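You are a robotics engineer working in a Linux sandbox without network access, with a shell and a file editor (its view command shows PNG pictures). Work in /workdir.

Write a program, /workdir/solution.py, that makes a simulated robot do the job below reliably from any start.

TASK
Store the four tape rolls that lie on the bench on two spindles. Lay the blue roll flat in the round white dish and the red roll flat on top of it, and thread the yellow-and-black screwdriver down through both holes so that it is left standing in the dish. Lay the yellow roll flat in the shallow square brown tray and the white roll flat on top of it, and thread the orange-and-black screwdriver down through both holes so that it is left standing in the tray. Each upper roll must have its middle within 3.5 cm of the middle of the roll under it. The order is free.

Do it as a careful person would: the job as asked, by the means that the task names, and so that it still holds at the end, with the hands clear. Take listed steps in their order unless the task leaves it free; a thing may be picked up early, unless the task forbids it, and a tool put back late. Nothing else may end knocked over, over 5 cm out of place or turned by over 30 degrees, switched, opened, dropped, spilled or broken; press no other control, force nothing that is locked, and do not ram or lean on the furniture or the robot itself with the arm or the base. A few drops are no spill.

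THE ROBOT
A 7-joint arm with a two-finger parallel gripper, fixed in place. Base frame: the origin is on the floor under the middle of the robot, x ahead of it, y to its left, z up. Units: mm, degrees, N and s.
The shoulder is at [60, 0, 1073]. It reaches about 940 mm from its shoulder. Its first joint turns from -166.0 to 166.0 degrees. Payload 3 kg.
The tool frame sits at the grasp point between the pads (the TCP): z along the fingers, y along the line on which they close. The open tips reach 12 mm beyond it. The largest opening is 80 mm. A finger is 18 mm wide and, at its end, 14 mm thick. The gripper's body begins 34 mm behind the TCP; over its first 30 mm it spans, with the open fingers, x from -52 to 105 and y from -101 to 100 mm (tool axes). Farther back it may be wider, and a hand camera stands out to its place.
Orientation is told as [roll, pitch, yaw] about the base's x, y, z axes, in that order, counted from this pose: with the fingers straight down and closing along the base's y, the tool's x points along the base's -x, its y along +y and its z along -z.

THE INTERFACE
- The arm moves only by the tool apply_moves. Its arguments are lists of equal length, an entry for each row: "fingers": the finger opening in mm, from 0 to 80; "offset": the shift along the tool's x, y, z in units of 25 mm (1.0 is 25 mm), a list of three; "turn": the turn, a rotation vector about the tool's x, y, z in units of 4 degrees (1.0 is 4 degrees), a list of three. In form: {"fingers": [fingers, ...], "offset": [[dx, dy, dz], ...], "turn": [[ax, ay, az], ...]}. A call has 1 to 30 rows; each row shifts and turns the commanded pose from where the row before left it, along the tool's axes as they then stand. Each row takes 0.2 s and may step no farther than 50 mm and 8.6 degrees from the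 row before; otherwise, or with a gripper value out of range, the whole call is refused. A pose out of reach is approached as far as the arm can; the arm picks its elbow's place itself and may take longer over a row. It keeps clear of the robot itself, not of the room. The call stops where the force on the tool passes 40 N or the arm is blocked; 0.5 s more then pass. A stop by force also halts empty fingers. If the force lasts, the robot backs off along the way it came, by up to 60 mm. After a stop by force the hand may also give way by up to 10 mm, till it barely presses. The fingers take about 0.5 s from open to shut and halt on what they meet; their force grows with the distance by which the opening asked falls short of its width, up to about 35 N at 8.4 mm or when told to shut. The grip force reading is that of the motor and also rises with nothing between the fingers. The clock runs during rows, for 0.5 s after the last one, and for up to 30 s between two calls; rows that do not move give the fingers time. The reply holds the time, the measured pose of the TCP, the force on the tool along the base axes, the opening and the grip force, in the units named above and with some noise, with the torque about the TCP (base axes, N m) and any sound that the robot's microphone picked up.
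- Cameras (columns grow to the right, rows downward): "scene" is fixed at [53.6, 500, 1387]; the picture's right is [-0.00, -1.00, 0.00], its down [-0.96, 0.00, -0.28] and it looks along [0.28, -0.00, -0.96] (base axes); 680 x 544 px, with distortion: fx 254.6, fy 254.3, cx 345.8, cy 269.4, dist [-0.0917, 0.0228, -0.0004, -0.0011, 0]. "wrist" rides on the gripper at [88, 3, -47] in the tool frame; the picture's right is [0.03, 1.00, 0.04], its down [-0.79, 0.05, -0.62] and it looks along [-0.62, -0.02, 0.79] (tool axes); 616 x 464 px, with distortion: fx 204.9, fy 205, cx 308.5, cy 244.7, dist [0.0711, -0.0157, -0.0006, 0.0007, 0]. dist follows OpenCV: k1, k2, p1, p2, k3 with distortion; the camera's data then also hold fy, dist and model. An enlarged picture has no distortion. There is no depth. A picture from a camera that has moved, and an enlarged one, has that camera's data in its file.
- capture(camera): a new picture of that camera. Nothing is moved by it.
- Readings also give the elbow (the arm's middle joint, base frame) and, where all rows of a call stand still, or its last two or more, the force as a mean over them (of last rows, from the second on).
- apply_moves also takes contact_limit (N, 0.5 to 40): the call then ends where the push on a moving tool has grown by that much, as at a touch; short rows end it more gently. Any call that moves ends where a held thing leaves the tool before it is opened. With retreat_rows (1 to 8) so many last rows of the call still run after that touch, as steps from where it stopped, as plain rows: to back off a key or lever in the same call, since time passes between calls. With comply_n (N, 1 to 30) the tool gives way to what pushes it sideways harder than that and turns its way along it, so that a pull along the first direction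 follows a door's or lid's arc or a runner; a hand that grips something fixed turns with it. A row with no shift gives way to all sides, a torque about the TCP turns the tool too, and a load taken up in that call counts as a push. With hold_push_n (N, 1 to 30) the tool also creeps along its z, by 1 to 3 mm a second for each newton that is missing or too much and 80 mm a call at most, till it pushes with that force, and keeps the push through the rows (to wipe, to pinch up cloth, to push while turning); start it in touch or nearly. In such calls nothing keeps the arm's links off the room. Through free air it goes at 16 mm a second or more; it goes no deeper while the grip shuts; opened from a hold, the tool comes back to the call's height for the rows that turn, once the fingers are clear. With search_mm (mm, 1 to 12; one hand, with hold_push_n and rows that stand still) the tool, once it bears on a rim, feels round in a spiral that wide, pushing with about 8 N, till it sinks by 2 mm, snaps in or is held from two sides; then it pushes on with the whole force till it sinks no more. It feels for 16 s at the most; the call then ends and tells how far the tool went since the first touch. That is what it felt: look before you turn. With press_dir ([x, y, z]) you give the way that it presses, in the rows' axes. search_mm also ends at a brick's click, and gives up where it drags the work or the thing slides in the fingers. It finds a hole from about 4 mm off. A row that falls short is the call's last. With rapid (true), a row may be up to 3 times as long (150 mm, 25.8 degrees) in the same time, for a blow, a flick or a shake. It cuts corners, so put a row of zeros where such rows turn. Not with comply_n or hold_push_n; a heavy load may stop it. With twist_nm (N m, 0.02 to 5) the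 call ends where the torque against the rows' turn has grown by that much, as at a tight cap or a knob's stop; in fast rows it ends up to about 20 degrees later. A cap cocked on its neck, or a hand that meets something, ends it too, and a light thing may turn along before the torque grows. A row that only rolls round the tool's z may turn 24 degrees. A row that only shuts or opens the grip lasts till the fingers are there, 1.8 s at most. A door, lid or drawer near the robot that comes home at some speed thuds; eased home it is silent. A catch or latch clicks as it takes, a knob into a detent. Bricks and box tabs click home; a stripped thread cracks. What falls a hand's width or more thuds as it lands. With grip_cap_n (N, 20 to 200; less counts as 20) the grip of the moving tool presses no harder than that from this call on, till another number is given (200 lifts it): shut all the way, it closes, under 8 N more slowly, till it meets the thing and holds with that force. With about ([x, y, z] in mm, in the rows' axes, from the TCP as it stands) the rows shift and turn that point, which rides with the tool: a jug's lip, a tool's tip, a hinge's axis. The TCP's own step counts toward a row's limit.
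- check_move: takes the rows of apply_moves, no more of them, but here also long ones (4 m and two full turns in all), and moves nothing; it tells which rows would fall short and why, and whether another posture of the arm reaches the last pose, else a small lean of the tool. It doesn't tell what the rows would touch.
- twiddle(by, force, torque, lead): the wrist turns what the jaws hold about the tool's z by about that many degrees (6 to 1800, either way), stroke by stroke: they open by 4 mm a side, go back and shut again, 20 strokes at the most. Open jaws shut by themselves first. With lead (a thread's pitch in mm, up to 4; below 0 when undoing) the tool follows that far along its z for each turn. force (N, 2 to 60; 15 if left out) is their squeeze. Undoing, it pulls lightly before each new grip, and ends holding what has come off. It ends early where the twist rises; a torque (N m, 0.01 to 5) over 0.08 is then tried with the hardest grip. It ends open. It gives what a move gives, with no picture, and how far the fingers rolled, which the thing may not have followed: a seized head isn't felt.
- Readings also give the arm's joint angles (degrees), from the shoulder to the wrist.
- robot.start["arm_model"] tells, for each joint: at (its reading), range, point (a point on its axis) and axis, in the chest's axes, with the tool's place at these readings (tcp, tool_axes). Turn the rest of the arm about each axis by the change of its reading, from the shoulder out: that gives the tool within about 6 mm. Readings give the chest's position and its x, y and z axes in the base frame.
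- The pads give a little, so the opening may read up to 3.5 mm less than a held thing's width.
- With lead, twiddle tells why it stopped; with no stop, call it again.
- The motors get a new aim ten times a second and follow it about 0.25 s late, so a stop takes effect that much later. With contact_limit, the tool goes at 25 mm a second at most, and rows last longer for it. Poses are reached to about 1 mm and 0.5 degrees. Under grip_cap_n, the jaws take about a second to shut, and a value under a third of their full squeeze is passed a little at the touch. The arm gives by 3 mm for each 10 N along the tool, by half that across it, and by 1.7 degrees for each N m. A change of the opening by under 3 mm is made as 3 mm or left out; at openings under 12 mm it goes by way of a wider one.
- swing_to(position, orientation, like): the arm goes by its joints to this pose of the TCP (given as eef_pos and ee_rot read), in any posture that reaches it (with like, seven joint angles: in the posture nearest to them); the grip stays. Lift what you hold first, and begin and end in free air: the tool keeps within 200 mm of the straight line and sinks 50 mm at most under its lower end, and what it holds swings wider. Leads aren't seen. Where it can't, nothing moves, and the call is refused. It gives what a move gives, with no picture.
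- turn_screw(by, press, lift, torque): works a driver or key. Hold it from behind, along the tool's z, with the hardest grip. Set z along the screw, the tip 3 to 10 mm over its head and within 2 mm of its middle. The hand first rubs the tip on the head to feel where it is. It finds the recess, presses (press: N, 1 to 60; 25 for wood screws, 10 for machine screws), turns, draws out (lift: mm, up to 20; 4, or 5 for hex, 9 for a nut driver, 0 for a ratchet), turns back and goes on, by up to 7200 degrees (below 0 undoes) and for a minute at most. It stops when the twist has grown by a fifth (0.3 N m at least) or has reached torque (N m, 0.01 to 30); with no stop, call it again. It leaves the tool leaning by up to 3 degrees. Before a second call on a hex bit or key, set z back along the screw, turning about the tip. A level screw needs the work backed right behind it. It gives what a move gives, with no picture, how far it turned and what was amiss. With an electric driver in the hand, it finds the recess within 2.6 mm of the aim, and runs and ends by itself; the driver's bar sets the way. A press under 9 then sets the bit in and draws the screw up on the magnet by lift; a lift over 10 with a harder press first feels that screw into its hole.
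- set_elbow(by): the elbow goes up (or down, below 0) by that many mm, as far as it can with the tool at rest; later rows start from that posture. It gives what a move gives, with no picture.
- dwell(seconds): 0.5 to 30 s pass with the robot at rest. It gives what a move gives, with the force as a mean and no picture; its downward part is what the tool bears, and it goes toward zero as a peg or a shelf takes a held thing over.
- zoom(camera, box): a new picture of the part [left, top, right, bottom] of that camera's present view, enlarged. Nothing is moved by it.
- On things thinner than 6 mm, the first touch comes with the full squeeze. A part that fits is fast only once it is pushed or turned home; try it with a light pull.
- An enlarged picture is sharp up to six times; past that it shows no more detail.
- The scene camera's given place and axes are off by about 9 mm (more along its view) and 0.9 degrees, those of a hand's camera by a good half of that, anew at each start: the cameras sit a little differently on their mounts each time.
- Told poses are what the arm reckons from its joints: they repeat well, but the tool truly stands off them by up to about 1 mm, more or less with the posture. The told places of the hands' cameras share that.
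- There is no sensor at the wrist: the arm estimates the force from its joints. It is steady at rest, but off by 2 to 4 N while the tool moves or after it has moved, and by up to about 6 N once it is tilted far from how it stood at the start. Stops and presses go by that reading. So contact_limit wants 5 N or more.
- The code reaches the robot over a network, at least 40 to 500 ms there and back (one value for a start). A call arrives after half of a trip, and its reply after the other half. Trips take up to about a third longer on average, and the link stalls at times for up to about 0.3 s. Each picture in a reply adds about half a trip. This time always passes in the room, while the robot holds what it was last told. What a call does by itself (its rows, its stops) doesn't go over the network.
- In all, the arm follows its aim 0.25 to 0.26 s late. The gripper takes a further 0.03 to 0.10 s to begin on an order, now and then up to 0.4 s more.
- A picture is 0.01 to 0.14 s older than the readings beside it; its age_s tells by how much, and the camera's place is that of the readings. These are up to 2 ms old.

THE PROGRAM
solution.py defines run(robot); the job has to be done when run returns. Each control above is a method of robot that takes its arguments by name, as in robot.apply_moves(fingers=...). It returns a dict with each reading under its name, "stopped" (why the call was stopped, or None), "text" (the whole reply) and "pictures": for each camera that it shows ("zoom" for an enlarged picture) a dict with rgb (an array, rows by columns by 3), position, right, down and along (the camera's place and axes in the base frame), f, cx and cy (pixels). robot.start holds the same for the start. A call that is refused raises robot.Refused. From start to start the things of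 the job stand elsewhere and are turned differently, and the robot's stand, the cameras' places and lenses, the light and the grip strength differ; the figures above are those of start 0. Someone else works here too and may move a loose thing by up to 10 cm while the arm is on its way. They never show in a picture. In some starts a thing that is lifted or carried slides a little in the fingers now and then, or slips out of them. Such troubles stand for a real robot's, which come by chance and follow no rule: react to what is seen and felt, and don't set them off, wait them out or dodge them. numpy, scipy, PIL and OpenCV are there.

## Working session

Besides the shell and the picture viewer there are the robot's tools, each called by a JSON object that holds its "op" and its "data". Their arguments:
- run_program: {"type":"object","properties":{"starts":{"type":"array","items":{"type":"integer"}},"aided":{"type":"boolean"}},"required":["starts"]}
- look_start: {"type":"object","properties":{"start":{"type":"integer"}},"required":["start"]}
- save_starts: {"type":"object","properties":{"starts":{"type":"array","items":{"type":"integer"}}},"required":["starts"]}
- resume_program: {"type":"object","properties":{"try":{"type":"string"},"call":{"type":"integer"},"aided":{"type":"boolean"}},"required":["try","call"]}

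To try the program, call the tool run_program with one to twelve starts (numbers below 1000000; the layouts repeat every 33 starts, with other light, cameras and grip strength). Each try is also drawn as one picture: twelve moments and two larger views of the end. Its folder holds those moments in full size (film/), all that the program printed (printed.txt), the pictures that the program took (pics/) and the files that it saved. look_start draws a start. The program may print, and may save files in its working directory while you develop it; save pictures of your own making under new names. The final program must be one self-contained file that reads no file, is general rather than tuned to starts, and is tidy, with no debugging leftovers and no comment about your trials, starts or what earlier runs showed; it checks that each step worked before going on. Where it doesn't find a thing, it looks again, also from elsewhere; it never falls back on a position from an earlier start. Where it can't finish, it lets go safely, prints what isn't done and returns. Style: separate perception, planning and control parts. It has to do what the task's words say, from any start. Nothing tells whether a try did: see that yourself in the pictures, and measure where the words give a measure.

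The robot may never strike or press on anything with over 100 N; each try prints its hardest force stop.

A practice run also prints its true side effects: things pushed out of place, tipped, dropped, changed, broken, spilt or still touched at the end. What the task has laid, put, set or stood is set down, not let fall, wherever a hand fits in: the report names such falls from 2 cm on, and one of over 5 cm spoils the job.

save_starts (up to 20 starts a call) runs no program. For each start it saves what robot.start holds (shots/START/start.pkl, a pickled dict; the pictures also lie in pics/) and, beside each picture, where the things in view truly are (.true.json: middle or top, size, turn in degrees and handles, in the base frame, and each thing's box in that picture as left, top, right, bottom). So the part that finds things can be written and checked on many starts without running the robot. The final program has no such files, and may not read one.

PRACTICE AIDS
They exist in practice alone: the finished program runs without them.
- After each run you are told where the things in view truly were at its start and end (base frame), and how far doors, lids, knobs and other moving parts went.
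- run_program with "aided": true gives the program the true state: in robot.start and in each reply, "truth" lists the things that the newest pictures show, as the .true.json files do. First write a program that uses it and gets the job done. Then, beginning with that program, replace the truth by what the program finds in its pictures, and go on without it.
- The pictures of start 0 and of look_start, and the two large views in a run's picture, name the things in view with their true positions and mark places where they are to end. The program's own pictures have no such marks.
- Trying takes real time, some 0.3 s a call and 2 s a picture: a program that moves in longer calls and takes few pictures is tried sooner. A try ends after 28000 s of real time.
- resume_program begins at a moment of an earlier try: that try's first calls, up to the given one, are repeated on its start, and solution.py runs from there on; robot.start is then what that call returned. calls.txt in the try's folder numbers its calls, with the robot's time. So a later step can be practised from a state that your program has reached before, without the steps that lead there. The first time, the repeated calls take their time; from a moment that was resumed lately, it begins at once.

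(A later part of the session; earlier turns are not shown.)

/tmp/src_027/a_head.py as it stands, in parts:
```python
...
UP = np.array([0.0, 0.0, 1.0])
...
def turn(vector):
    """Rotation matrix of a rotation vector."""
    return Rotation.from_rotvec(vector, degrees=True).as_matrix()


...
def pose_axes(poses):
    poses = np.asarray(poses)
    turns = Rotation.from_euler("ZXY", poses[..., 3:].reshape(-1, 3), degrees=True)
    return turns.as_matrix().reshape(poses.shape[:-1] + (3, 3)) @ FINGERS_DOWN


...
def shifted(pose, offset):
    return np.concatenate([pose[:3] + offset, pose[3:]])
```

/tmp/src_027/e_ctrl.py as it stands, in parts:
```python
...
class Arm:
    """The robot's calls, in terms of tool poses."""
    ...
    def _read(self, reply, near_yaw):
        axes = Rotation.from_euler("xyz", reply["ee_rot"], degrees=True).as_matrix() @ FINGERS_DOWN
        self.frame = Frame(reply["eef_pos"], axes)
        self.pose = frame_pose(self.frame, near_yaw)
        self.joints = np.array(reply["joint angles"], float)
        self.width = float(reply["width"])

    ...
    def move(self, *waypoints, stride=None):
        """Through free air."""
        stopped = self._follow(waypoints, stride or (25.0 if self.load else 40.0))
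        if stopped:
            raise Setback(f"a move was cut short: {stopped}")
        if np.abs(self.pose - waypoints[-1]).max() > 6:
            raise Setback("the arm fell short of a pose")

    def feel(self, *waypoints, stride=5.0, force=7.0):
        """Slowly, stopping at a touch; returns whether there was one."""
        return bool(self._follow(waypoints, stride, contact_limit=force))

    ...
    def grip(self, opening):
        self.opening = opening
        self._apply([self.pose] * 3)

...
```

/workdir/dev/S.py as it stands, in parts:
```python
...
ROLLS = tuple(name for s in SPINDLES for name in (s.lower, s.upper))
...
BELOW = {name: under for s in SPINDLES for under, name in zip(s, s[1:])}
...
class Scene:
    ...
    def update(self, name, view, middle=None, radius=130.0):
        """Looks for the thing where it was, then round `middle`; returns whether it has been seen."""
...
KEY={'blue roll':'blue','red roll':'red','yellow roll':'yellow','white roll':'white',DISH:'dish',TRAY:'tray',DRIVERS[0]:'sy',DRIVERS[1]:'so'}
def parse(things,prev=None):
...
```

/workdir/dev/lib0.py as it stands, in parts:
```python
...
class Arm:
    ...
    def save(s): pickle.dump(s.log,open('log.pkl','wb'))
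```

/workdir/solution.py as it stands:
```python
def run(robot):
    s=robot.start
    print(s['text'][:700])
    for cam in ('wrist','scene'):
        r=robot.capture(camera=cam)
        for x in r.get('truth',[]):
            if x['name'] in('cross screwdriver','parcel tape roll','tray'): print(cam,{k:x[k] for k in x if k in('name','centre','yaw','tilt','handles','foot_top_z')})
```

{"op": "resume_program", "data": {"try": "028_start204", "call": 152, "aided": true}}

```text
start 204: the program ran to its end; ended at 264 s after 2 calls; force stops 0; side effects: screwdriver is still touched; picture: runs/030_start204/film.png
truly, at the start (base frame, mm): parcel tape roll middle [572.0, 202.0, 837.0], turned -175.0 degrees; trinket dish middle [520.0, 346.0, 825.0], turned 123.0 degrees; parcel tape roll middle [734.0, 92.0, 837.0], turned 49.0 degrees; flat screwdriver middle [176.0, 638.0, 828.0], turned -139.0 degrees; trinket dish top [520.0, 346.0, 821.0], turned 123.0 degrees; parcel tape roll middle [269.0, 569.0, 837.0], turned -116.0 degrees; brown tray top [398.0, 477.0, 816.0], turned -133.0 degrees; parcel tape roll middle [709.0, 289.0, 837.0], turned -74.0 degrees; cross screwdriver middle [145.0, 822.0, 828.0], turned 128.0 degrees; tray middle [398.0, 477.0, 828.0], turned -133.0 degrees; earphones box middle [535.0, 558.0, 830.0], turned -26.0 degrees
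truly, at the end (base frame, mm): parcel tape roll middle [521.0, 347.0, 861.0], turned -172.0 degrees; trinket dish middle [520.0, 346.0, 825.0], turned 123.0 degrees; parcel tape roll middle [522.0, 348.0, 909.0], turned 51.0 degrees; flat screwdriver middle [541.0, 350.0, 927.0], turned -177.0 degrees; parcel tape roll middle [379.0, 498.0, 841.0], turned -149.0 degrees; parcel tape roll middle [394.0, 478.0, 889.0], turned -69.0 degrees; cross screwdriver middle [398.0, 475.0, 1048.0], turned 173.0 degrees; tray middle [390.0, 487.0, 828.0], turned -137.0 degrees; earphones box middle [535.0, 558.0, 830.0], turned -26.0 degrees; bike lamp box middle [433.0, 662.0, 835.0], turned -40.0 degrees; order carton front flap middle [743.0, 528.0, 972.0], turned to 125.8 degrees (shut 0.0, open 170.0); postal scale tare button middle [320.0, 754.0, 842.0], slid to -0.0 (shut 0.0, open 3.0); order carton left flap middle [703.0, 711.0, 969.0], turned to 124.4 degrees (shut 0.0, open 170.0); barcode scanner power switch middle [524.0, 772.0, 836.0], turned to -10.0 degrees (shut -10.0, open 10.0)
truly, parts that move: order carton front flap turns from 0 (shut) to 170 (open) degrees: 125.8 at the start, 125.8 to 125.8 on the way, 125.8 at the end; postal scale tare button slides from 0 (shut) to 3 (open) mm: -0 at the start, -0 to -0 on the way, -0 at the end; order carton right flap turns from 0 (shut) to 170 (open) degrees: 118.5 at the start, 118.5 to 118.5 on the way, 118.5 at the end; order carton left flap turns from 0 (shut) to 170 (open) degrees: 124.4 at the start, 124.4 to 124.4 on the way, 124.4 at the end; postal scale power switch turns from -10 (shut) to 10 (open) degrees: -10 at the start, -10 to -10 on the way, -10 at the end; barcode scanner power switch turns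 from -10 (shut) to 10 (open) degrees: -10 at the start, -10 to -10 on the way, -10 at the end; label printer print button slides from 0 (shut) to 3 (open) mm: -0 at the start, -0 to -0 on the way, -0 at the end
taken
wrist {'name': 'parcel tape roll', 'centre': [521.0, 347.0, 861.0], 'yaw': -172.0, 'tilt': 0, 'foot_top_z': [837.0, 885.0]}
wrist {'name': 'parcel tape roll', 'centre': [522.0, 348.0, 909.0], 'yaw': 51.0, 'tilt': 0, 'foot_top_z': [885.0, 933.0]}
wrist {'name': 'parcel tape roll', 'centre': [379.0, 498.0, 841.0], 'yaw': -149.0, 'tilt': 0, 'foot_top_z': [817.0, 865.0]}
wrist {'name': 'parcel tape roll', 'centre': [394.0, 478.0, 889.0], 'yaw': -69.0, 'tilt': 0, 'foot_top_z': [865.0, 913.0]}
wrist {'name': 'cross screwdriver', 'centre': [398.0, 475.0, 1048.0], 'yaw': 173.0, 'tilt': 84, 'foot_top_z': [944.0, 1151.0], 'handles': [[404.0, 474.0, 1104.0]]}
wrist {'name': 'tray', 'centre': [390.0, 487.0, 828.0], 'yaw': -137.0, 'tilt': 0, 'foot_top_z': [813.0, 843.0]}
scene {'name': 'parcel tape roll', 'centre': [521.0, 347.0, 861.0], 'yaw': -172.0, 'tilt': 0, 'foot_top_z': [837.0, 885.0]}
scene {'name': 'parcel tape roll', 'centre': [522.0, 348.0, 909.0], 'yaw': 51.0, 'tilt': 0, 'foot_top_z': [885.0, 933.0]}
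scene {'name': 'parcel tape roll', 'centre': [379.0, 498.0, 841.0], 'yaw': -149.0, 'tilt': 0, 'foot_top_z': [817.0, 865.0]}
scene {'name': 'parcel tape roll', 'centre': [394.0, 478.0, 889.0], 'yaw': -69.0, 'tilt': 0, 'foot_top_z': [865.0, 913.0]}
scene {'name': 'cross screwdriver', 'centre': [398.0, 475.0, 1048.0], 'yaw': 173.0, 'tilt': 84, 'foot_top_z': [944.0, 1151.0], 'handles': [[404.0, 474.0, 1104.0]]}
scene {'name': 'tray', 'centre': [390.0, 487.0, 828.0], 'yaw': -137.0, 'tilt': 0, 'foot_top_z': [813.0, 843.0]}
```

{"op": "resume_program", "data": {"try": "028_start204", "call": 153, "aided": true}}

```text
start 204: the program ran to its end; ended at 268 s after 2 calls; force stops 0; side effects: screwdriver is still touched; picture: runs/031_start204/film.png
truly, at the start (base frame, mm): parcel tape roll middle [572.0, 202.0, 837.0], turned -175.0 degrees; trinket dish middle [520.0, 346.0, 825.0], turned 123.0 degrees; parcel tape roll middle [734.0, 92.0, 837.0], turned 49.0 degrees; flat screwdriver middle [176.0, 638.0, 828.0], turned -139.0 degrees; trinket dish top [520.0, 346.0, 821.0], turned 123.0 degrees; parcel tape roll middle [269.0, 569.0, 837.0], turned -116.0 degrees; brown tray top [398.0, 477.0, 816.0], turned -133.0 degrees; parcel tape roll middle [709.0, 289.0, 837.0], turned -74.0 degrees; cross screwdriver middle [145.0, 822.0, 828.0], turned 128.0 degrees; tray middle [398.0, 477.0, 828.0], turned -133.0 degrees; earphones box middle [535.0, 558.0, 830.0], turned -26.0 degrees
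truly, at the end (base frame, mm): parcel tape roll middle [521.0, 347.0, 861.0], turned -172.0 degrees; trinket dish middle [520.0, 346.0, 825.0], turned 123.0 degrees; parcel tape roll middle [522.0, 348.0, 909.0], turned 51.0 degrees; flat screwdriver middle [541.0, 350.0, 927.0], turned -177.0 degrees; parcel tape roll middle [394.0, 478.0, 889.0], turned -69.0 degrees; cross screwdriver middle [404.0, 476.0, 961.0], turned 173.0 degrees; tray middle [390.0, 487.0, 828.0], turned -137.0 degrees; earphones box middle [535.0, 558.0, 830.0], turned -26.0 degrees; bike lamp box middle [433.0, 662.0, 835.0], turned -40.0 degrees; order carton front flap middle [743.0, 528.0, 972.0], turned to 125.8 degrees (shut 0.0, open 170.0); postal scale tare button middle [320.0, 754.0, 842.0], slid to -0.0 (shut 0.0, open 3.0); barcode scanner power switch middle [524.0, 772.0, 836.0], turned to -10.0 degrees (shut -10.0, open 10.0); order carton left flap middle [703.0, 711.0, 969.0], turned to 124.4 degrees (shut 0.0, open 170.0); barcode scanner middle [645.0, 817.0, 965.0], turned -42.0 degrees
truly, parts that move: order carton front flap turns from 0 (shut) to 170 (open) degrees: 125.8 at the start, 125.8 to 125.8 on the way, 125.8 at the end; postal scale tare button slides from 0 (shut) to 3 (open) mm: -0 at the start, -0 to -0 on the way, -0 at the end; order carton left flap turns from 0 (shut) to 170 (open) degrees: 124.4 at the start, 124.4 to 124.4 on the way, 124.4 at the end; barcode scanner power switch turns from -10 (shut) to 10 (open) degrees: -10 at the start, -10 to -10 on the way, -10 at the end
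time: 267.7
eef_pos: [410.8, 475.1, 1023.8]
ee_rot: [2.8, 85.8, 172.7]
wrist_force: [0.2, 0.2, -0.6]
wrist_torque: [-0.15, -0.1, 0.22]
width: 32.3
grasp_force: 40.7
joint angles: [78.6, 16.9, -6.4, 123.8, -91.8, 80.6, -39.6]
elbow: [103.1, 165.0, 1350.9]
joints allow a turn about the tool's z of: [150.0, -170.0]
chest position: [0.0, -0.2, 1072.8]
chest axes: [[1.0, 0.0, 0.0], [0.0, 1.0, 0.0], [0.0, 0.0, 1.0]]
stopped in row 19: the force on the tool changed by as much as was asked; the commanded pose now lies on the row's line, as far along as the tool got
wrist {'name': 'parcel tape roll', 'centre': [521.0, 347.0, 861.0], 'yaw': -172.0, 'tilt': 0, 'foot_top_z': [837.0, 885.0]}
wrist {'name': 'parcel tape roll', 'centre': [522.0, 348.0, 909.0], 'yaw': 51.0, 'tilt': 0, 'foot_top_z': [885.0, 933.0]}
wrist {'name': 'parcel tape roll', 'centre': [379.0, 498.0, 841.0], 'yaw': -149.0, 'tilt': 0, 'foot_top_z': [817.0, 865.0]}
wrist {'name': 'parcel tape roll', 'centre': [394.0, 478.0, 889.0], 'yaw': -69.0, 'tilt': 0, 'foot_top_z': [865.0, 913.0]}
wrist {'name': 'cross screwdriver', 'centre': [404.0, 476.0, 961.0], 'yaw': 173.0, 'tilt': 84, 'foot_top_z': [858.0, 1064.0], 'handles': [[411.0, 475.0, 1017.0]]}
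wrist {'name': 'tray', 'centre': [390.0, 487.0, 828.0], 'yaw': -137.0, 'tilt': 0, 'foot_top_z': [813.0, 843.0]}
scene {'name': 'parcel tape roll', 'centre': [521.0, 347.0, 861.0], 'yaw': -172.0, 'tilt': 0, 'foot_top_z': [837.0, 885.0]}
scene {'name': 'parcel tape roll', 'centre': [522.0, 348.0, 909.0], 'yaw': 51.0, 'tilt': 0, 'foot_top_z': [885.0, 933.0]}
scene {'name': 'parcel tape roll', 'centre': [394.0, 478.0, 889.0], 'yaw': -69.0, 'tilt': 0, 'foot_top_z': [865.0, 913.0]}
scene {'name': 'cross screwdriver', 'centre': [404.0, 476.0, 961.0], 'yaw': 173.0, 'tilt': 84, 'foot_top_z': [858.0, 1064.0], 'handles': [[411.0, 475.0, 1017.0]]}
scene {'name': 'tray', 'centre': [390.0, 487.0, 828.0], 'yaw': -137.0, 'tilt': 0, 'foot_top_z': [813.0, 843.0]}
```

```bash
cd /workdir && cp /tmp/solution_028.py solution.py && python - <<'EOF'
from PIL import Image, ImageDraw
import glob
fs=sorted(glob.glob('runs/028_start204/pics/*_wrist.png'))
fs=[f for f in fs if int(f.split('/')[-1][:3])>=87][:9]
W,H=616,464
im=Image.new('RGB',(W*3,H*3))
for i,f in enumerate(fs):
    p=Image.open(f).convert('RGB'); ImageDraw.Draw(p).text((5,5),f[-13:],fill=(255,0,0)); im.paste(p,(i%3*W,i//3*H))
im.save('view/s.png')
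EOF
sed -n 68,100p runs/028_start204/calls.txt | tr '\n' ';'
```

```text
68 105.3 s apply_moves;69 106.7 s apply_moves;70 110.9 s apply_moves;71 110.9 s capture;72 113.6 s apply_moves;73 113.7 s capture;74 114.1 s capture;75 115.4 s apply_moves;76 115.5 s capture;77 117.4 s apply_moves;78 119.4 s apply_moves;79 121.3 s apply_moves;80 122.4 s dwell;81 123.8 s apply_moves;82 125.3 s apply_moves;83 125.4 s capture;84 129.1 s apply_moves;85 129.1 s capture;86 130.7 s apply_moves;87 130.7 s capture;88 133.9 s apply_moves;89 135.3 s apply_moves;90 139.4 s apply_moves;91 139.5 s capture;92 144.1 s apply_moves;93 144.2 s capture;94 146.7 s apply_moves;95 148.7 s apply_moves;96 150.4 s apply_moves;97 152.1 s apply_moves;98 153.7 s apply_moves;99 153.7 s capture;100 157.5 s apply_moves;
```

View /workdir/view/s.png

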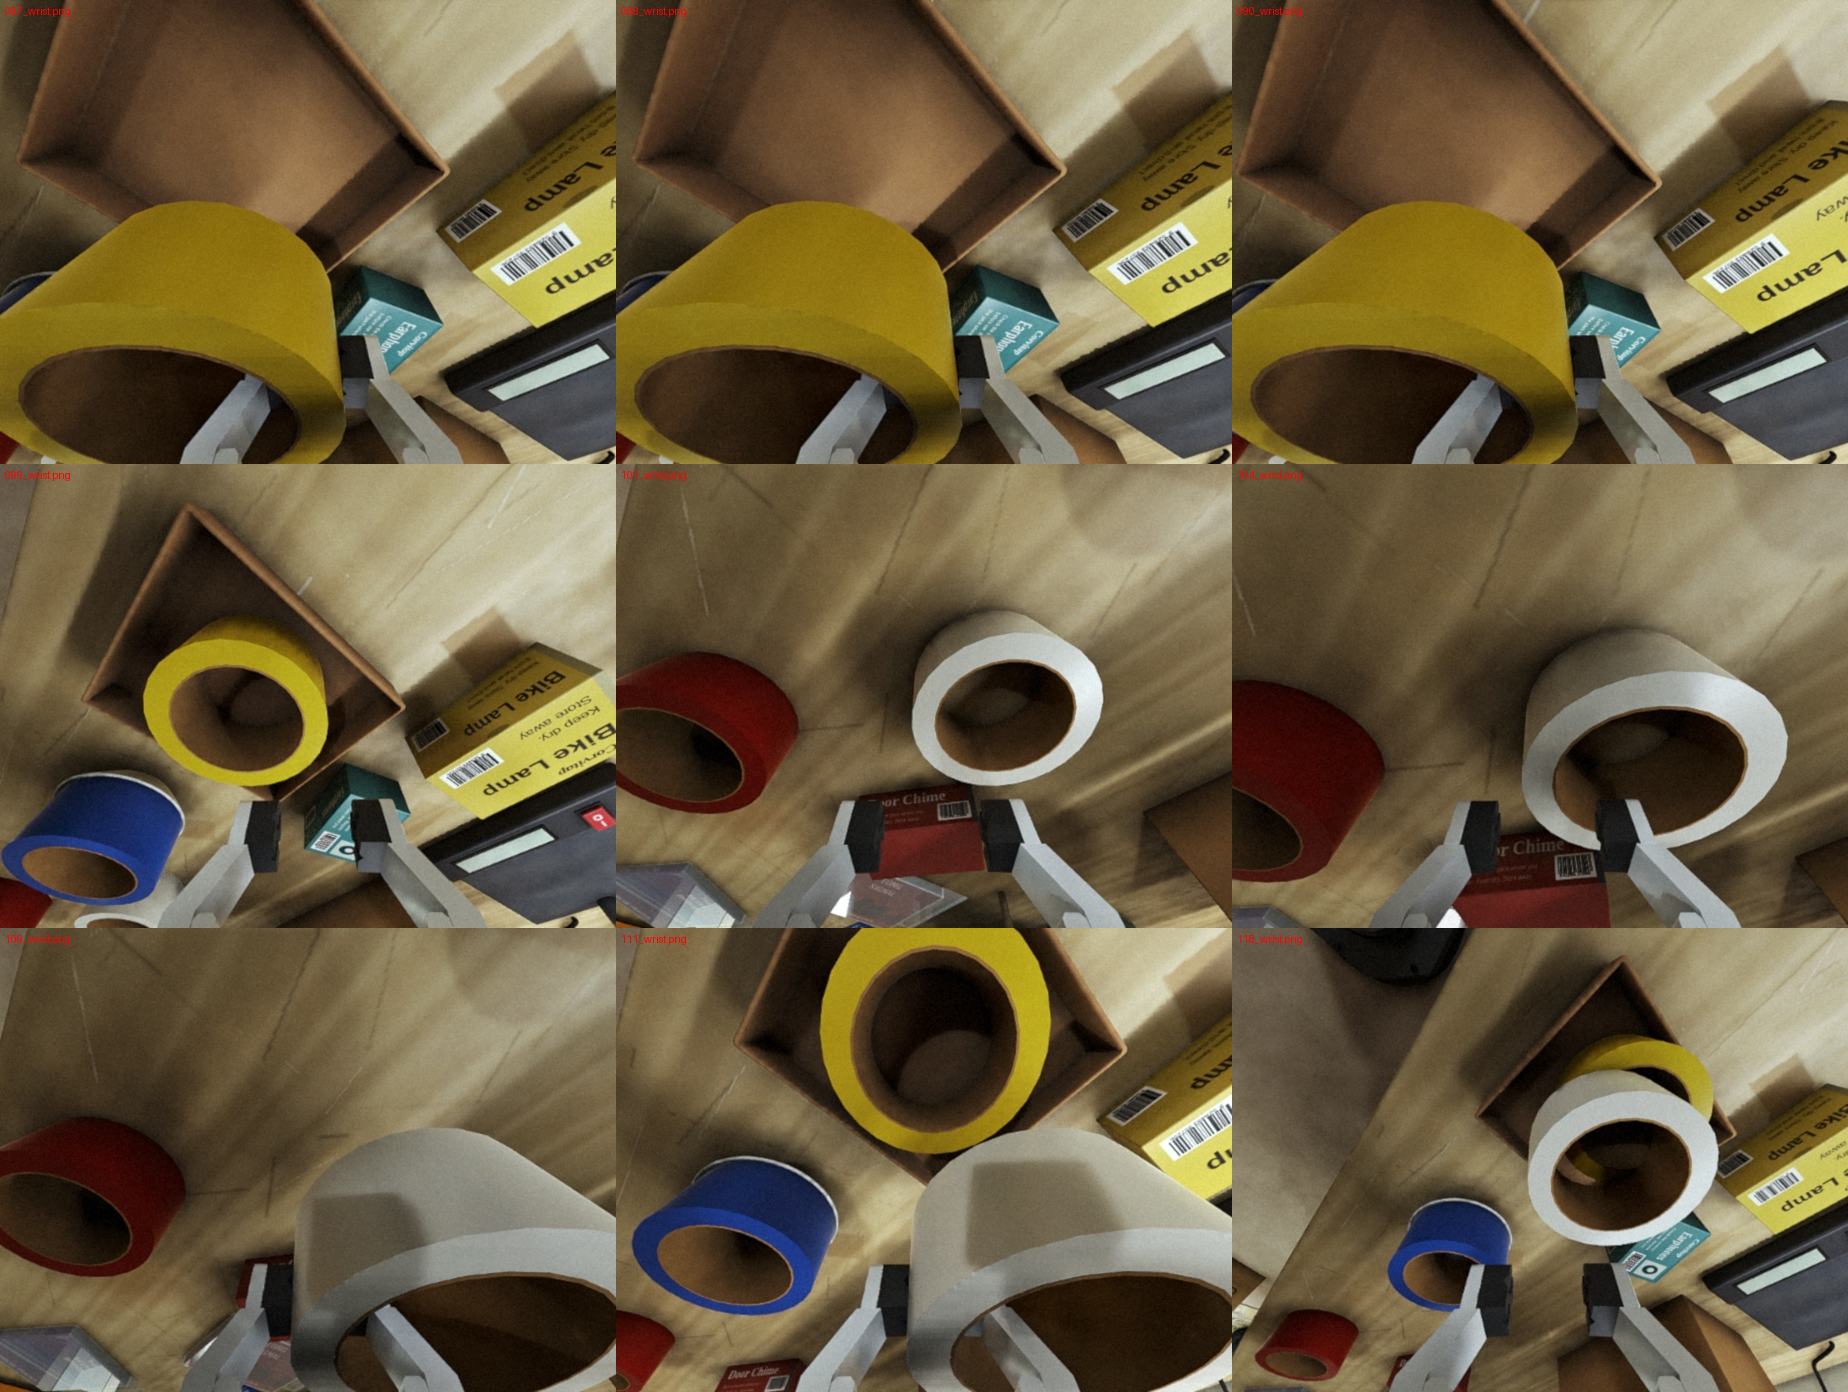

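```bash
cd /workdir && cat > solution.py <<'EOF'
def run(robot):
    s=robot.start
    r=robot.dwell(seconds=0.5)
    print(r['eef_pos'],r['ee_rot'],r['width'])
    r=robot.capture(camera='scene')
    for x in r.get('truth',[]):
        if x['name'] in('parcel tape roll','tray'): print({k:x[k] for k in x if k in('centre','yaw','tilt','foot_top_z')})
EOF
cp solution.py /tmp/peek.py
```

```text
(no output)
```

{"op": "resume_program", "data": {"try": "028_start204", "call": 93, "aided": true}}

```text
start 204: the program ran to its end; ended at 145 s after 2 calls; force stops 0; side effects: tape x19 is still touched; picture: runs/032_start204/film.png
truly, at the start (base frame, mm): parcel tape roll middle [572.0, 202.0, 837.0], turned -175.0 degrees; trinket dish middle [520.0, 346.0, 825.0], turned 123.0 degrees; parcel tape roll middle [734.0, 92.0, 837.0], turned 49.0 degrees; flat screwdriver middle [176.0, 638.0, 828.0], turned -139.0 degrees; trinket dish top [520.0, 346.0, 821.0], turned 123.0 degrees; parcel tape roll middle [269.0, 569.0, 837.0], turned -116.0 degrees; brown tray top [398.0, 477.0, 816.0], turned -133.0 degrees; parcel tape roll middle [709.0, 289.0, 837.0], turned -74.0 degrees; cross screwdriver middle [145.0, 822.0, 828.0], turned 128.0 degrees; tray middle [398.0, 477.0, 828.0], turned -133.0 degrees; earphones box middle [535.0, 558.0, 830.0], turned -26.0 degrees
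truly, at the end (base frame, mm): parcel tape roll middle [521.0, 347.0, 861.0], turned -172.0 degrees; trinket dish middle [520.0, 346.0, 825.0], turned 123.0 degrees; parcel tape roll middle [734.0, 92.0, 837.0], turned 49.0 degrees; flat screwdriver middle [176.0, 638.0, 828.0], turned -139.0 degrees; parcel tape roll middle [398.0, 478.0, 841.0], turned -115.0 degrees; brown tray top [398.0, 477.0, 816.0], turned -133.0 degrees; parcel tape roll middle [469.0, 517.0, 931.0], turned -73.0 degrees; cross screwdriver middle [145.0, 822.0, 828.0], turned 128.0 degrees; tray middle [398.0, 477.0, 828.0], turned -133.0 degrees; earphones box middle [535.0, 558.0, 830.0], turned -26.0 degrees; bike lamp box middle [433.0, 662.0, 835.0], turned -40.0 degrees; order carton front flap middle [743.0, 528.0, 972.0], turned to 125.8 degrees (shut 0.0, open 170.0); barcode scanner power switch middle [524.0, 772.0, 836.0], turned to -10.0 degrees (shut -10.0, open 10.0); postal scale tare button middle [320.0, 754.0, 842.0], slid to -0.0 (shut 0.0, open 3.0); order carton left flap middle [703.0, 711.0, 969.0], turned to 124.4 degrees (shut 0.0, open 170.0); order carton middle [817.0, 608.0, 873.0], turned -42.0 degrees
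truly, parts that move: order carton front flap turns from 0 (shut) to 170 (open) degrees: 125.8 at the start, 125.8 to 125.8 on the way, 125.8 at the end; postal scale tare button slides from 0 (shut) to 3 (open) mm: -0 at the start, -0 to -0 on the way, -0 at the end; order carton right flap turns from 0 (shut) to 170 (open) degrees: 118.5 at the start, 118.5 to 118.5 on the way, 118.5 at the end; order carton left flap turns from 0 (shut) to 170 (open) degrees: 124.4 at the start, 124.4 to 124.4 on the way, 124.4 at the end; postal scale power switch turns from -10 (shut) to 10 (open) degrees: -10 at the start, -10 to -10 on the way, -10 at the end; barcode scanner power switch turns from -10 (shut) to 10 (open) degrees: -10 at the start, -10 to -10 on the way, -10 at the end
[468.2, 474.3, 940.8] [0.3, 0.2, 0.1] 16.5
{'centre': [521.0, 347.0, 861.0], 'yaw': -172.0, 'tilt': 0, 'foot_top_z': [837.0, 885.0]}
{'centre': [734.0, 92.0, 837.0], 'yaw': 49.0, 'tilt': 0, 'foot_top_z': [813.0, 861.0]}
{'centre': [398.0, 478.0, 841.0], 'yaw': -115.0, 'tilt': 0, 'foot_top_z': [817.0, 865.0]}
{'centre': [469.0, 517.0, 931.0], 'yaw': -73.0, 'tilt': 0, 'foot_top_z': [907.0, 956.0]}
{'centre': [398.0, 477.0, 828.0], 'yaw': -133.0, 'tilt': 0, 'foot_top_z': [813.0, 843.0]}
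```

{"op": "resume_program", "data": {"try": "028_start204", "call": 94, "aided": true}}

```text
start 204: the program ran to its end; ended at 148 s after 2 calls; force stops 0; side effects: tape x19 is still touched; picture: runs/033_start204/film.png
truly, at the start (base frame, mm): parcel tape roll middle [572.0, 202.0, 837.0], turned -175.0 degrees; trinket dish middle [520.0, 346.0, 825.0], turned 123.0 degrees; parcel tape roll middle [734.0, 92.0, 837.0], turned 49.0 degrees; flat screwdriver middle [176.0, 638.0, 828.0], turned -139.0 degrees; trinket dish top [520.0, 346.0, 821.0], turned 123.0 degrees; parcel tape roll middle [269.0, 569.0, 837.0], turned -116.0 degrees; brown tray top [398.0, 477.0, 816.0], turned -133.0 degrees; parcel tape roll middle [709.0, 289.0, 837.0], turned -74.0 degrees; cross screwdriver middle [145.0, 822.0, 828.0], turned 128.0 degrees; tray middle [398.0, 477.0, 828.0], turned -133.0 degrees; earphones box middle [535.0, 558.0, 830.0], turned -26.0 degrees
truly, at the end (base frame, mm): parcel tape roll middle [521.0, 347.0, 861.0], turned -172.0 degrees; trinket dish middle [520.0, 346.0, 825.0], turned 123.0 degrees; parcel tape roll middle [734.0, 92.0, 837.0], turned 49.0 degrees; flat screwdriver middle [176.0, 638.0, 828.0], turned -139.0 degrees; parcel tape roll middle [398.0, 478.0, 841.0], turned -115.0 degrees; parcel tape roll middle [399.0, 477.0, 930.0], turned -73.0 degrees; cross screwdriver middle [145.0, 822.0, 828.0], turned 128.0 degrees; tray middle [398.0, 477.0, 828.0], turned -133.0 degrees; earphones box middle [535.0, 558.0, 830.0], turned -26.0 degrees; bike lamp box middle [433.0, 662.0, 835.0], turned -40.0 degrees; postal scale tare button middle [320.0, 754.0, 842.0], slid to -0.0 (shut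 0.0, open 3.0); order carton front flap middle [743.0, 528.0, 972.0], turned to 125.8 degrees (shut 0.0, open 170.0); barcode scanner power switch middle [524.0, 772.0, 836.0], turned to -10.0 degrees (shut -10.0, open 10.0); order carton left flap middle [703.0, 711.0, 969.0], turned to 124.4 degrees (shut 0.0, open 170.0)
truly, parts that move: order carton front flap turns from 0 (shut) to 170 (open) degrees: 125.8 at the start, 125.8 to 125.8 on the way, 125.8 at the end; barcode scanner power switch turns from -10 (shut) to 10 (open) degrees: -10 at the start, -10 to -10 on the way, -10 at the end; postal scale tare button slides from 0 (shut) to 3 (open) mm: -0 at the start, -0 to -0 on the way, -0 at the end; order carton left flap turns from 0 (shut) to 170 (open) degrees: 124.4 at the start, 124.4 to 124.4 on the way, 124.4 at the end
[398.4, 434.3, 938.9] [0.3, 0.2, 0.1] 16.5
{'centre': [521.0, 347.0, 861.0], 'yaw': -172.0, 'tilt': 0, 'foot_top_z': [837.0, 885.0]}
{'centre': [734.0, 92.0, 837.0], 'yaw': 49.0, 'tilt': 0, 'foot_top_z': [813.0, 861.0]}
{'centre': [398.0, 478.0, 841.0], 'yaw': -115.0, 'tilt': 0, 'foot_top_z': [817.0, 865.0]}
{'centre': [399.0, 477.0, 930.0], 'yaw': -73.0, 'tilt': 0, 'foot_top_z': [905.0, 954.0]}
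{'centre': [398.0, 477.0, 828.0], 'yaw': -133.0, 'tilt': 0, 'foot_top_z': [813.0, 843.0]}
```

{"op": "resume_program", "data": {"try": "028_start204", "call": 95, "aided": true}}

```text
start 204: the program ran to its end; ended at 150 s after 2 calls; force stops 0; side effects: tape x19 is still touched; picture: runs/034_start204/film.png
truly, at the start (base frame, mm): parcel tape roll middle [572.0, 202.0, 837.0], turned -175.0 degrees; trinket dish middle [520.0, 346.0, 825.0], turned 123.0 degrees; parcel tape roll middle [734.0, 92.0, 837.0], turned 49.0 degrees; flat screwdriver middle [176.0, 638.0, 828.0], turned -139.0 degrees; trinket dish top [520.0, 346.0, 821.0], turned 123.0 degrees; parcel tape roll middle [269.0, 569.0, 837.0], turned -116.0 degrees; brown tray top [398.0, 477.0, 816.0], turned -133.0 degrees; parcel tape roll middle [709.0, 289.0, 837.0], turned -74.0 degrees; cross screwdriver middle [145.0, 822.0, 828.0], turned 128.0 degrees; tray middle [398.0, 477.0, 828.0], turned -133.0 degrees; earphones box middle [535.0, 558.0, 830.0], turned -26.0 degrees
truly, at the end (base frame, mm): parcel tape roll middle [521.0, 347.0, 861.0], turned -172.0 degrees; trinket dish middle [520.0, 346.0, 825.0], turned 123.0 degrees; parcel tape roll middle [734.0, 92.0, 837.0], turned 49.0 degrees; flat screwdriver middle [176.0, 638.0, 828.0], turned -139.0 degrees; parcel tape roll middle [398.0, 478.0, 841.0], turned -115.0 degrees; brown tray top [398.0, 477.0, 816.0], turned -133.0 degrees; parcel tape roll middle [399.0, 477.0, 895.0], turned -73.0 degrees; cross screwdriver middle [145.0, 822.0, 828.0], turned 128.0 degrees; tray middle [398.0, 477.0, 828.0], turned -133.0 degrees; earphones box middle [535.0, 558.0, 830.0], turned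 -26.0 degrees; bike lamp box middle [433.0, 662.0, 835.0], turned -40.0 degrees; postal scale tare button middle [320.0, 754.0, 842.0], slid to -0.0 (shut 0.0, open 3.0); order carton front flap middle [743.0, 528.0, 972.0], turned to 125.8 degrees (shut 0.0, open 170.0); barcode scanner power switch middle [524.0, 772.0, 836.0], turned to -10.0 degrees (shut -10.0, open 10.0); order carton left flap middle [703.0, 711.0, 969.0], turned to 124.4 degrees (shut 0.0, open 170.0)
truly, parts that move: order carton front flap turns from 0 (shut) to 170 (open) degrees: 125.8 at the start, 125.8 to 125.8 on the way, 125.8 at the end; barcode scanner power switch turns from -10 (shut) to 10 (open) degrees: -10 at the start, -10 to -10 on the way, -10 at the end; postal scale tare button slides from 0 (shut) to 3 (open) mm: -0 at the start, -0 to -0 on the way, -0 at the end; order carton left flap turns from 0 (shut) to 170 (open) degrees: 124.4 at the start, 124.4 to 124.4 on the way, 124.4 at the end
[398.4, 434.1, 905.1] [0.0, -0.2, 0.1] 16.5
{'centre': [521.0, 347.0, 861.0], 'yaw': -172.0, 'tilt': 0, 'foot_top_z': [837.0, 885.0]}
{'centre': [734.0, 92.0, 837.0], 'yaw': 49.0, 'tilt': 0, 'foot_top_z': [813.0, 861.0]}
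{'centre': [398.0, 478.0, 841.0], 'yaw': -115.0, 'tilt': 0, 'foot_top_z': [817.0, 865.0]}
{'centre': [399.0, 477.0, 895.0], 'yaw': -73.0, 'tilt': 1, 'foot_top_z': [871.0, 920.0]}
{'centre': [398.0, 477.0, 828.0], 'yaw': -133.0, 'tilt': 0, 'foot_top_z': [813.0, 843.0]}
```

```bash
cd /workdir && cat > solution.py <<'EOF'
def run(robot):
    s=robot.start
    print(s['text'][:200].replace('\n','; '))
    for k in range(3):
        r=robot.capture(camera='scene')
        print([(x['centre'],x['yaw'],x['tilt']) for x in r.get('truth',[]) if x['name'] in('parcel tape roll','tray') and x['centre'][1]>440])
        r=robot.dwell(seconds=0.5)
        print(r['eef_pos'],r['wrist_force'],r['width'])
EOF
cp solution.py /tmp/peek.py
```

```text
(no output)
```

{"op": "resume_program", "data": {"try": "028_start204", "call": 96, "aided": true}}

```text
start 204: the program ran to its end; ended at 154 s after 6 calls; force stops 0; side effects: tape x19 is still touched; picture: runs/035_start204/film.png
truly, at the start (base frame, mm): parcel tape roll middle [572.0, 202.0, 837.0], turned -175.0 degrees; trinket dish middle [520.0, 346.0, 825.0], turned 123.0 degrees; parcel tape roll middle [734.0, 92.0, 837.0], turned 49.0 degrees; flat screwdriver middle [176.0, 638.0, 828.0], turned -139.0 degrees; trinket dish top [520.0, 346.0, 821.0], turned 123.0 degrees; parcel tape roll middle [269.0, 569.0, 837.0], turned -116.0 degrees; brown tray top [398.0, 477.0, 816.0], turned -133.0 degrees; parcel tape roll middle [709.0, 289.0, 837.0], turned -74.0 degrees; cross screwdriver middle [145.0, 822.0, 828.0], turned 128.0 degrees; tray middle [398.0, 477.0, 828.0], turned -133.0 degrees; earphones box middle [535.0, 558.0, 830.0], turned -26.0 degrees
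truly, at the end (base frame, mm): parcel tape roll middle [521.0, 347.0, 861.0], turned -172.0 degrees; trinket dish middle [520.0, 346.0, 825.0], turned 123.0 degrees; parcel tape roll middle [734.0, 92.0, 837.0], turned 49.0 degrees; flat screwdriver middle [176.0, 638.0, 828.0], turned -139.0 degrees; trinket dish top [520.0, 346.0, 821.0], turned 123.0 degrees; parcel tape roll middle [379.0, 498.0, 841.0], turned -149.0 degrees; parcel tape roll middle [395.0, 478.0, 891.0], turned -68.0 degrees; cross screwdriver middle [145.0, 822.0, 828.0], turned 128.0 degrees; tray middle [390.0, 487.0, 828.0], turned -137.0 degrees; earphones box middle [535.0, 558.0, 830.0], turned -26.0 degrees; bike lamp box middle [433.0, 662.0, 835.0], turned -40.0 degrees; postal scale tare button middle [320.0, 754.0, 842.0], slid to -0.0 (shut 0.0, open 3.0); order carton front flap middle [743.0, 528.0, 972.0], turned to 125.8 degrees (shut 0.0, open 170.0); barcode scanner power switch middle [524.0, 772.0, 836.0], turned to -10.0 degrees (shut -10.0, open 10.0); order carton left flap middle [703.0, 711.0, 969.0], turned to 124.4 degrees (shut 0.0, open 170.0)
truly, parts that move: order carton front flap turns from 0 (shut) to 170 (open) degrees: 125.8 at the start, 125.8 to 125.8 on the way, 125.8 at the end; barcode scanner power switch turns from -10 (shut) to 10 (open) degrees: -10 at the start, -10 to -10 on the way, -10 at the end; postal scale tare button slides from 0 (shut) to 3 (open) mm: -0 at the start, -0 to -0 on the way, -0 at the end; order carton left flap turns from 0 (shut) to 170 (open) degrees: 124.4 at the start, 124.4 to 124.4 on the way, 124.4 at the end
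time: 150.4; eef_pos: [398.3, 435.4, 898.2]; ee_rot: [0.6, 0.0, 0.1]; wrist_force: [0.3, 1.4, 2.1]; wrist_torque: [-0.04, 0.09, 0.09]; width: 16.5; grasp_force: 40.7; joint angles: [51.1, 14.9, 1.0, 127.3, 0
[([396.0, 481.0, 842.0], -118.0, 1), ([398.0, 479.0, 891.0], -70.0, 1), ([398.0, 477.0, 828.0], -133.0, 0)]
[398.0, 435.1, 897.1] [1.5, -0.1, -1.0] 16.5
[([379.0, 498.0, 841.0], -149.0, 0), ([396.0, 478.0, 891.0], -68.0, 1), ([390.0, 487.0, 828.0], -137.0, 0)]
[398.0, 435.1, 897.1] [1.5, 0.0, -1.0] 16.5
[([379.0, 498.0, 841.0], -149.0, 0), ([395.0, 478.0, 891.0], -68.0, 1), ([390.0, 487.0, 828.0], -137.0, 0)]
[398.0, 435.1, 897.1] [1.5, 0.0, -1.0] 16.5
```

```bash
cd /workdir && cp /tmp/solution_028.py solution.py; cat dev/data.py; cat > dev/gaps.py <<'EOF'
import glob,pickle,sys,numpy as np
from S import parse,KEY,BELOW,ROLLS
rows=[]
for r in sorted(x for p in sys.argv[1:] for x in glob.glob(f'runs/{p}*/log.pkl')):
    log=pickle.load(open(r,'rb')); t=parse(log[0][2].get('truth',[])); ts=[]
    for n,kw,rep in log:
        t=dict(t); t.update(parse(rep.get('truth',[]),t)); ts.append(t)
    load=None
    for i,(n,kw,rep) in enumerate(log):
        if n=='capture' and kw['state']['load']: load=kw['state']['load'][0]
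        if n=='apply_moves' and kw['tag'].endswith('_lay/_set_down/feel') and load in ROLLS:
            k,b=KEY[load],KEY[BELOW[load]]
            j=next(j for j in range(i,len(log)) if log[j][0]=='capture')
            if b not in ts[i-1]: continue
            c=lambda i,k:np.array(ts[i][k]['centre'])
            dz=log[i-1][2]['eef_pos'][2]-log[i][2]['eef_pos'][2]
            rows.append((r[5:-8],k,c(i-1,k)[2]-c(j,k)[2],ts[i-1][k]['foot_top_z'][0]-ts[j][k]['foot_top_z'][0],dz,bool(rep['stopped']),np.hypot(*(c(j,b)-c(i-1,b))[:2]),np.hypot(*(c(j,k)-c(j,b))[:2])))
for k in('blue','yellow','white','red'):
    a=np.array([r[2:] for r in rows if r[1]==k],float)
    print(k,len(a),'centre gap',np.percentile(a[:,0],[0,10,50,90,100]),'foot gap',np.percentile(a[:,1],[0,10,50,90,100]),'dz',np.percentile(a[:,2],[0,10,50,90,100]).round(1),'touch',a[:,3].mean().round(2),'below moved',np.percentile(a[:,4],[50,90,97,100]).round(1),'offset',np.percentile(a[:,5],[50,90,97,100]).round(1))
for r in rows:
    if 3<r[6]<100: print(r)
EOF
dev/py dev/gaps.py 023 024 025 026 027 029
```

```text
import sys,glob,pickle,types; sys.path.insert(0,'/workdir/dev')
import cv2,numpy as np,S
KEY=S.KEY
def tool(r): return S.Frame(r['eef_pos'],S.Rotation.from_euler('xyz',r['ee_rot'],degrees=True).as_matrix()@S.FINGERS_DOWN)
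def load(run):
    """captures of a run: namespace(i,tag,pic,file,reading,true,things,load,bench,mount,tool,B)"""
    L=pickle.load(open(run+'/log.pkl','rb')); t0=S.parse(L[0][2].get('truth',[])); B=t0['dish']['foot_top_z'][0] if t0 else None
    files=[f for f in sorted(glob.glob(run+'/pics/*.png')) if '/000_' not in f]; out=[]
    for i,(n,kw,rep) in enumerate(L):
        if 'eef_pos' in rep: last=rep
        if n=='capture' and len(out)<len(files):
            st=kw['state']
            out.append(types.SimpleNamespace(run=run,i=i,tag=kw['tag'].replace('_run_module_as_main/_run_code/',''),pic=list(rep['pictures'].values())[0],file=files[len(out)],reading=last,true=kw['true'],B=B,
              things={k:S.Frame(*v) for k,v in st['things'].items()},load=st['load'] and S.Load(st['load'][0],S.Frame(*st['load'][1:])),bench=st['bench'],front=st.get('front') and S.Frame(*st['front']),mount=S.Frame(*st['mount']),tool=tool(last)))
    for e in out: e.final_mount=out[-1].mount; e.final_bench=out[-1].bench
    return out
def shot(e):
    pic=dict(e.pic,rgb=cv2.imread(e.file)[...,::-1].copy())
    a=S.Arm(types.SimpleNamespace(start=e.reading,capture=lambda camera:{'pictures':{'wrist':pic}})); return a.shot()
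def view(e): return S.View(shot(e),e.final_mount)
def true(e,n): return S.true_frame(n,e.true[KEY[n]],e.B,e.tool if e.load and e.load.name==n else None)
def at(run,i): return [e for e in load(run) if e.i==i][0]
def tile(n,f,v,txt='',size=290):
    lk=S.looks(n,f.local(v.camera.origin)); o,st,seen=S.trace_edges(lk,f,v,6.); r=S.rate(n,f,v)
    P=v.project(f.place(lk.edges)); Q=P[seen] if seen.sum()>5 else P; Q=np.vstack([Q]+[v.project(f.place(sp)) for _,sp in lk.patches]).clip(0,620); c=(Q.min(0)+Q.max(0))/2; k=size/(np.ptp(Q,axis=0).max()*1.35+8)
    im=cv2.warpAffine(v.rgb*(.6+.4*v.clear[...,None]),np.c_[np.eye(2)*k,size/2-c*k],(size,size),flags=cv2.INTER_CUBIC).clip(0,255)[...,::-1].astype(np.uint8).copy()
    u=lambda p:tuple(map(int,np.clip(np.rint((p-c)*k+size/2),-999,999)))
    for p,a,s in zip(P,st/(1+(o/2.2)**4),seen): cv2.circle(im,u(p),1 if s else 0,(int(255*(1-a)),int(255*a),int(255*(1-a))),-1)
    for _,sp in lk.patches:
        for p in v.project(f.place(sp)): cv2.circle(im,u(p),0,(255,255,255),-1)
    cv2.putText(im,'%.2f e%.2f p%s s%.2f'%(r.score,S.rate.last[0],np.round(S.rate.last[1],2),r.seen),(2,14),0,.45,(255,255,255)); cv2.putText(im,txt,(2,size-5),0,.45,(255,255,255))
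    return im
def tiles(T,cols=6):
    T=list(T)
    while len(T)%cols: T.append(T[0]*0)
    cv2.imwrite('/workdir/view/s.png',np.vstack([np.hstack(T[i:i+cols]) for i in range(0,len(T),cols)]))
def world(run,i):
    """planner as it stood after call i (beliefs from the next capture)"""
    L=pickle.load(open(run+'/log.pkl','rb')); st=L[0][2]; E=load(run); e=([e for e in E if e.i>i] or E[-1:])[0]
    r=[rep for n,kw,rep in L[:i+1] if 'eef_pos' in rep][-1]
    arm=S.Arm(types.SimpleNamespace(start=r)); k=S.Kinematics(st); arm.pose[3]=S.wrap(arm.pose[3],k.azimuth(arm.pose)+45)
    sc=S.Scene(st['pictures']['scene']['position'],e.bench); sc.things=dict(e.things); sc.mount=e.mount; sc.front=e.front; sc.tall=S.cKDTree(np.load(run+'/tall.npy'))
    sc.berths={k:[true(E[0],n) for n in k if KEY[n] in E[0].true] for k in(S.ROLLS,S.DRIVERS)}
    if e.load and 2<r['width']<36 and r['grasp_force']>5: arm.load=e.load
    S.OUT=sys.stdout
    return S.Planner(k,sc,arm),eTraceback (most recent call last):
  File "/workdir/dev/gaps.py", line 20, in <module>
    print(k,len(a),'centre gap',np.percentile(a[:,0],[0,10,50,90,100]),'foot gap',np.percentile(a[:,1],[0,10,50,90,100]),'dz',np.percentile(a[:,2],[0,10,50,90,100]).round(1),'touch',a[:,3].mean().round(2),'below moved',np.percentile(a[:,4],[50,90,97,100]).round(1),'offset',np.percentile(a[:,5],[50,90,97,100]).round(1))
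                                              ~^^^^^
IndexError: too many indices for array: array is 1-dimensional, but 2 were indexed
```

```bash
cd /workdir && python - <<'EOF'
import pickle
log=pickle.load(open('runs/029_start204/log.pkl','rb'))
for i,(n,kw,rep) in enumerate(log[50:70]): print(i+50,n,kw['tag'],len(rep.get('truth',[])))
EOF
```

```text
50 capture _pick_up_roll/_pick_up/_seize/_approach 16
51 apply_moves _pick_up_roll/_pick_up/_seize/feel/_call 16
52 apply_moves _pick_up_roll/_pick_up/_seize/grip/_call 16
53 apply_moves _pick_up_roll/_pick_up/feel/_call 15
54 capture _lay 15
55 apply_moves _lay/_call 16
56 capture _lay 16
57 apply_moves _lay/_call 16
58 apply_moves _lay/feel/_call 16
59 apply_moves _lay/_set_down/feel/_call 16
60 apply_moves _lay/_set_down/_let_go/grip/_call 16
61 apply_moves _lay/_set_down/_call 16
62 capture _lay/_set_down 16
63 apply_moves _pick_up_roll/_pick_up/_seize/_approach/_call 16
64 capture _pick_up_roll/_pick_up/_seize/_approach 16
65 apply_moves _pick_up_roll/_pick_up/_seize/_approach/_call 16
66 capture _pick_up_roll/_pick_up/_seize/_approach 16
67 apply_moves _pick_up_roll/_pick_up/_seize/feel/_call 16
68 apply_moves _pick_up_roll/_pick_up/_seize/grip/_call 16
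69 apply_moves _pick_up_roll/_pick_up/feel/_call 16
```

```bash
cd /workdir && sed -i "s#endswith('_lay/_set_down/feel')#endswith('_lay/_set_down/feel/_call')#" dev/gaps.py && dev/py dev/gaps.py 023 024 025 026 027 029
```

```text
blue 43 centre gap [-25.    1.4   8.    9.   44. ] foot gap [-25.    1.2   8.    9.   43. ] dz [6.2 6.7 7.4 8.2 8.8] touch 0.02 below moved [0. 1. 1. 1.] offset [  1.    1.4 130.5 148.1]
yellow 43 centre gap [4. 7. 8. 9. 9.] foot gap [-2.  6.  7.  8.  9.] dz [5.6 6.2 7.2 8.5 9. ] touch 0.02 below moved [0. 0. 0. 0.] offset [1.  2.2 3.4 4.2]
white 43 centre gap [ 5.  7.  8.  9. 10.] foot gap [ 4.   6.2  8.   9.  10. ] dz [5.6 6.6 7.4 8.6 9.2] touch 0.02 below moved [0. 0. 1. 1.] offset [1.  1.4 1.8 2.2]
red 43 centre gap [ 0.  0.  8. 10. 45.] foot gap [ 0.  0.  8.  9. 45.] dz [6.1 6.7 7.5 8.4 8.7] touch 0.02 below moved [0.  0.  0.7 1. ] offset [  1.   80.6 331.8 393.1]
```

```bash
cd /workdir && cat dev/exp.sh; cat > /tmp/exp.py <<'EOF'

def run(robot):
    arm=Arm(robot); rng=np.random.default_rng(1); arm.opening=0.0
    robot.capture(camera='scene')
    def T():
        r=robot.dwell(seconds=0.5); arm._read(r,arm.pose[3])
        x=sorted([x for x in r['truth'] if x['name']=='parcel tape roll' and x['centre'][1]>420 and x['centre'][0]<480],key=lambda x:x['centre'][2])
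        return [np.array(a['centre']+[a['yaw'],a['tilt']]) for a in x]
    out=open('cyc.txt','w')
    for k in range(210):
        t=T()
        if len(t)<2: print('lost',k); break
        lo,up=t
        g=(-2.5,-1,0.3,2,3,4.5,7)[k%7]
        yaw=rng.uniform(-25,35); p=arm.pose.copy()
        p[:2]=lo[:2]+rng.normal(0,.8,2)+(turn((yaw-p[3])*UP)@(p[:3]-up[:3]))[:2]; p[3]=yaw; p[4:]=0; p[2]+=lo[2]+48-up[2]
        arm.move(shifted(p,8*UP),stride=25)
        touched=arm.feel(shifted(p,g*UP),stride=1.5,force=5)
        gap=arm.pose[2]-p[2]
        arm.grip(arm.width+11)
        t=T()
        if len(t)<2: print('lost',k); break
        print(k,g,round(gap,1),int(touched),*(t[0]-lo)[[0,1,3]],*(t[1]-t[0])[:4],file=out,flush=True)
        if abs(t[1][2]-t[0][2]-48)>3: print('fell',k); break
        q=arm.pose.copy(); q[4:]=0; q[:3]=t[1][:3]+10*UP-43.5*pose_axes(q)[:,1]
        if np.linalg.norm(q[:2]-arm.pose[:2])>5: arm.move(shifted(arm.pose,40*UP),shifted(q,40*UP))
        arm.move(q); arm.grip(0.0); arm.move(shifted(q,10*UP),stride=5)
EOF
cat src/a_head.py src/b1_view.py src/e_ctrl.py /tmp/exp.py | grep -v '#DEV' > solution.py
```

```text
# builds solution.py = library + dev tail + the experiment in /tmp/exp.py (defines experiment(spy, arm, show))
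cd /workdir; sh dev/build.sh; cat /tmp/exp.py >> solution.py; cat >> solution.py <<'EOT'
def run(robot):
    spy=Spy(robot); arm=Arm(spy)
    def show(*keys): print(spy.log[-1][2].get('time'),arm.pose.round(),arm.width,*[(*map(int,x['centre']),int(x['yaw']),x.get('tilt')) for k in keys for x in [spy.t[k]]])
    experiment(spy,arm,show)
EOT
```

{"op": "resume_program", "data": {"try": "028_start204", "call": 95, "aided": true}}

```text
start 204: the program ran to its end; ended at 2165 s after 1687 calls; force stops 1, the hardest at 40 N; side effects: tape x19 is still touched; picture: runs/036_start204/film.png
truly, at the start (base frame, mm): parcel tape roll middle [572.0, 202.0, 837.0], turned -175.0 degrees; trinket dish middle [520.0, 346.0, 825.0], turned 123.0 degrees; parcel tape roll middle [734.0, 92.0, 837.0], turned 49.0 degrees; flat screwdriver middle [176.0, 638.0, 828.0], turned -139.0 degrees; trinket dish top [520.0, 346.0, 821.0], turned 123.0 degrees; parcel tape roll middle [269.0, 569.0, 837.0], turned -116.0 degrees; brown tray top [398.0, 477.0, 816.0], turned -133.0 degrees; parcel tape roll middle [709.0, 289.0, 837.0], turned -74.0 degrees; cross screwdriver middle [145.0, 822.0, 828.0], turned 128.0 degrees; tray middle [398.0, 477.0, 828.0], turned -133.0 degrees; earphones box middle [535.0, 558.0, 830.0], turned -26.0 degrees
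truly, at the end (base frame, mm): parcel tape roll middle [521.0, 347.0, 861.0], turned -172.0 degrees; trinket dish middle [520.0, 346.0, 825.0], turned 123.0 degrees; parcel tape roll middle [734.0, 92.0, 837.0], turned 49.0 degrees; flat screwdriver middle [176.0, 638.0, 828.0], turned -139.0 degrees; parcel tape roll middle [418.0, 486.0, 841.0], turned -129.0 degrees; brown tray top [415.0, 482.0, 816.0], turned -129.0 degrees; parcel tape roll middle [415.0, 485.0, 899.0], turned -65.0 degrees; cross screwdriver middle [145.0, 822.0, 828.0], turned 128.0 degrees; tray middle [415.0, 482.0, 828.0], turned -129.0 degrees; earphones box middle [535.0, 558.0, 830.0], turned -26.0 degrees; bike lamp box middle [433.0, 662.0, 835.0], turned -40.0 degrees; postal scale tare button middle [320.0, 754.0, 842.0], slid to -0.0 (shut 0.0, open 3.0); order carton front flap middle [743.0, 528.0, 972.0], turned to 125.8 degrees (shut 0.0, open 170.0); barcode scanner power switch middle [524.0, 772.0, 836.0], turned to -10.0 degrees (shut -10.0, open 10.0); order carton left flap middle [703.0, 711.0, 969.0], turned to 124.4 degrees (shut 0.0, open 170.0); order carton middle [817.0, 608.0, 873.0], turned -42.0 degrees
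truly, parts that move: order carton front flap turns from 0 (shut) to 170 (open) degrees: 125.8 at the start, 125.8 to 125.8 on the way, 125.8 at the end; barcode scanner power switch turns from -10 (shut) to 10 (open) degrees: -10 at the start, -10 to -10 on the way, -10 at the end; postal scale tare button slides from 0 (shut) to 3 (open) mm: -0 at the start, -0 to -0 on the way, -0 at the end; order carton left flap turns from 0 (shut) to 170 (open) degrees: 124.4 at the start, 124.4 to 124.4 on the way, 124.4 at the end
```

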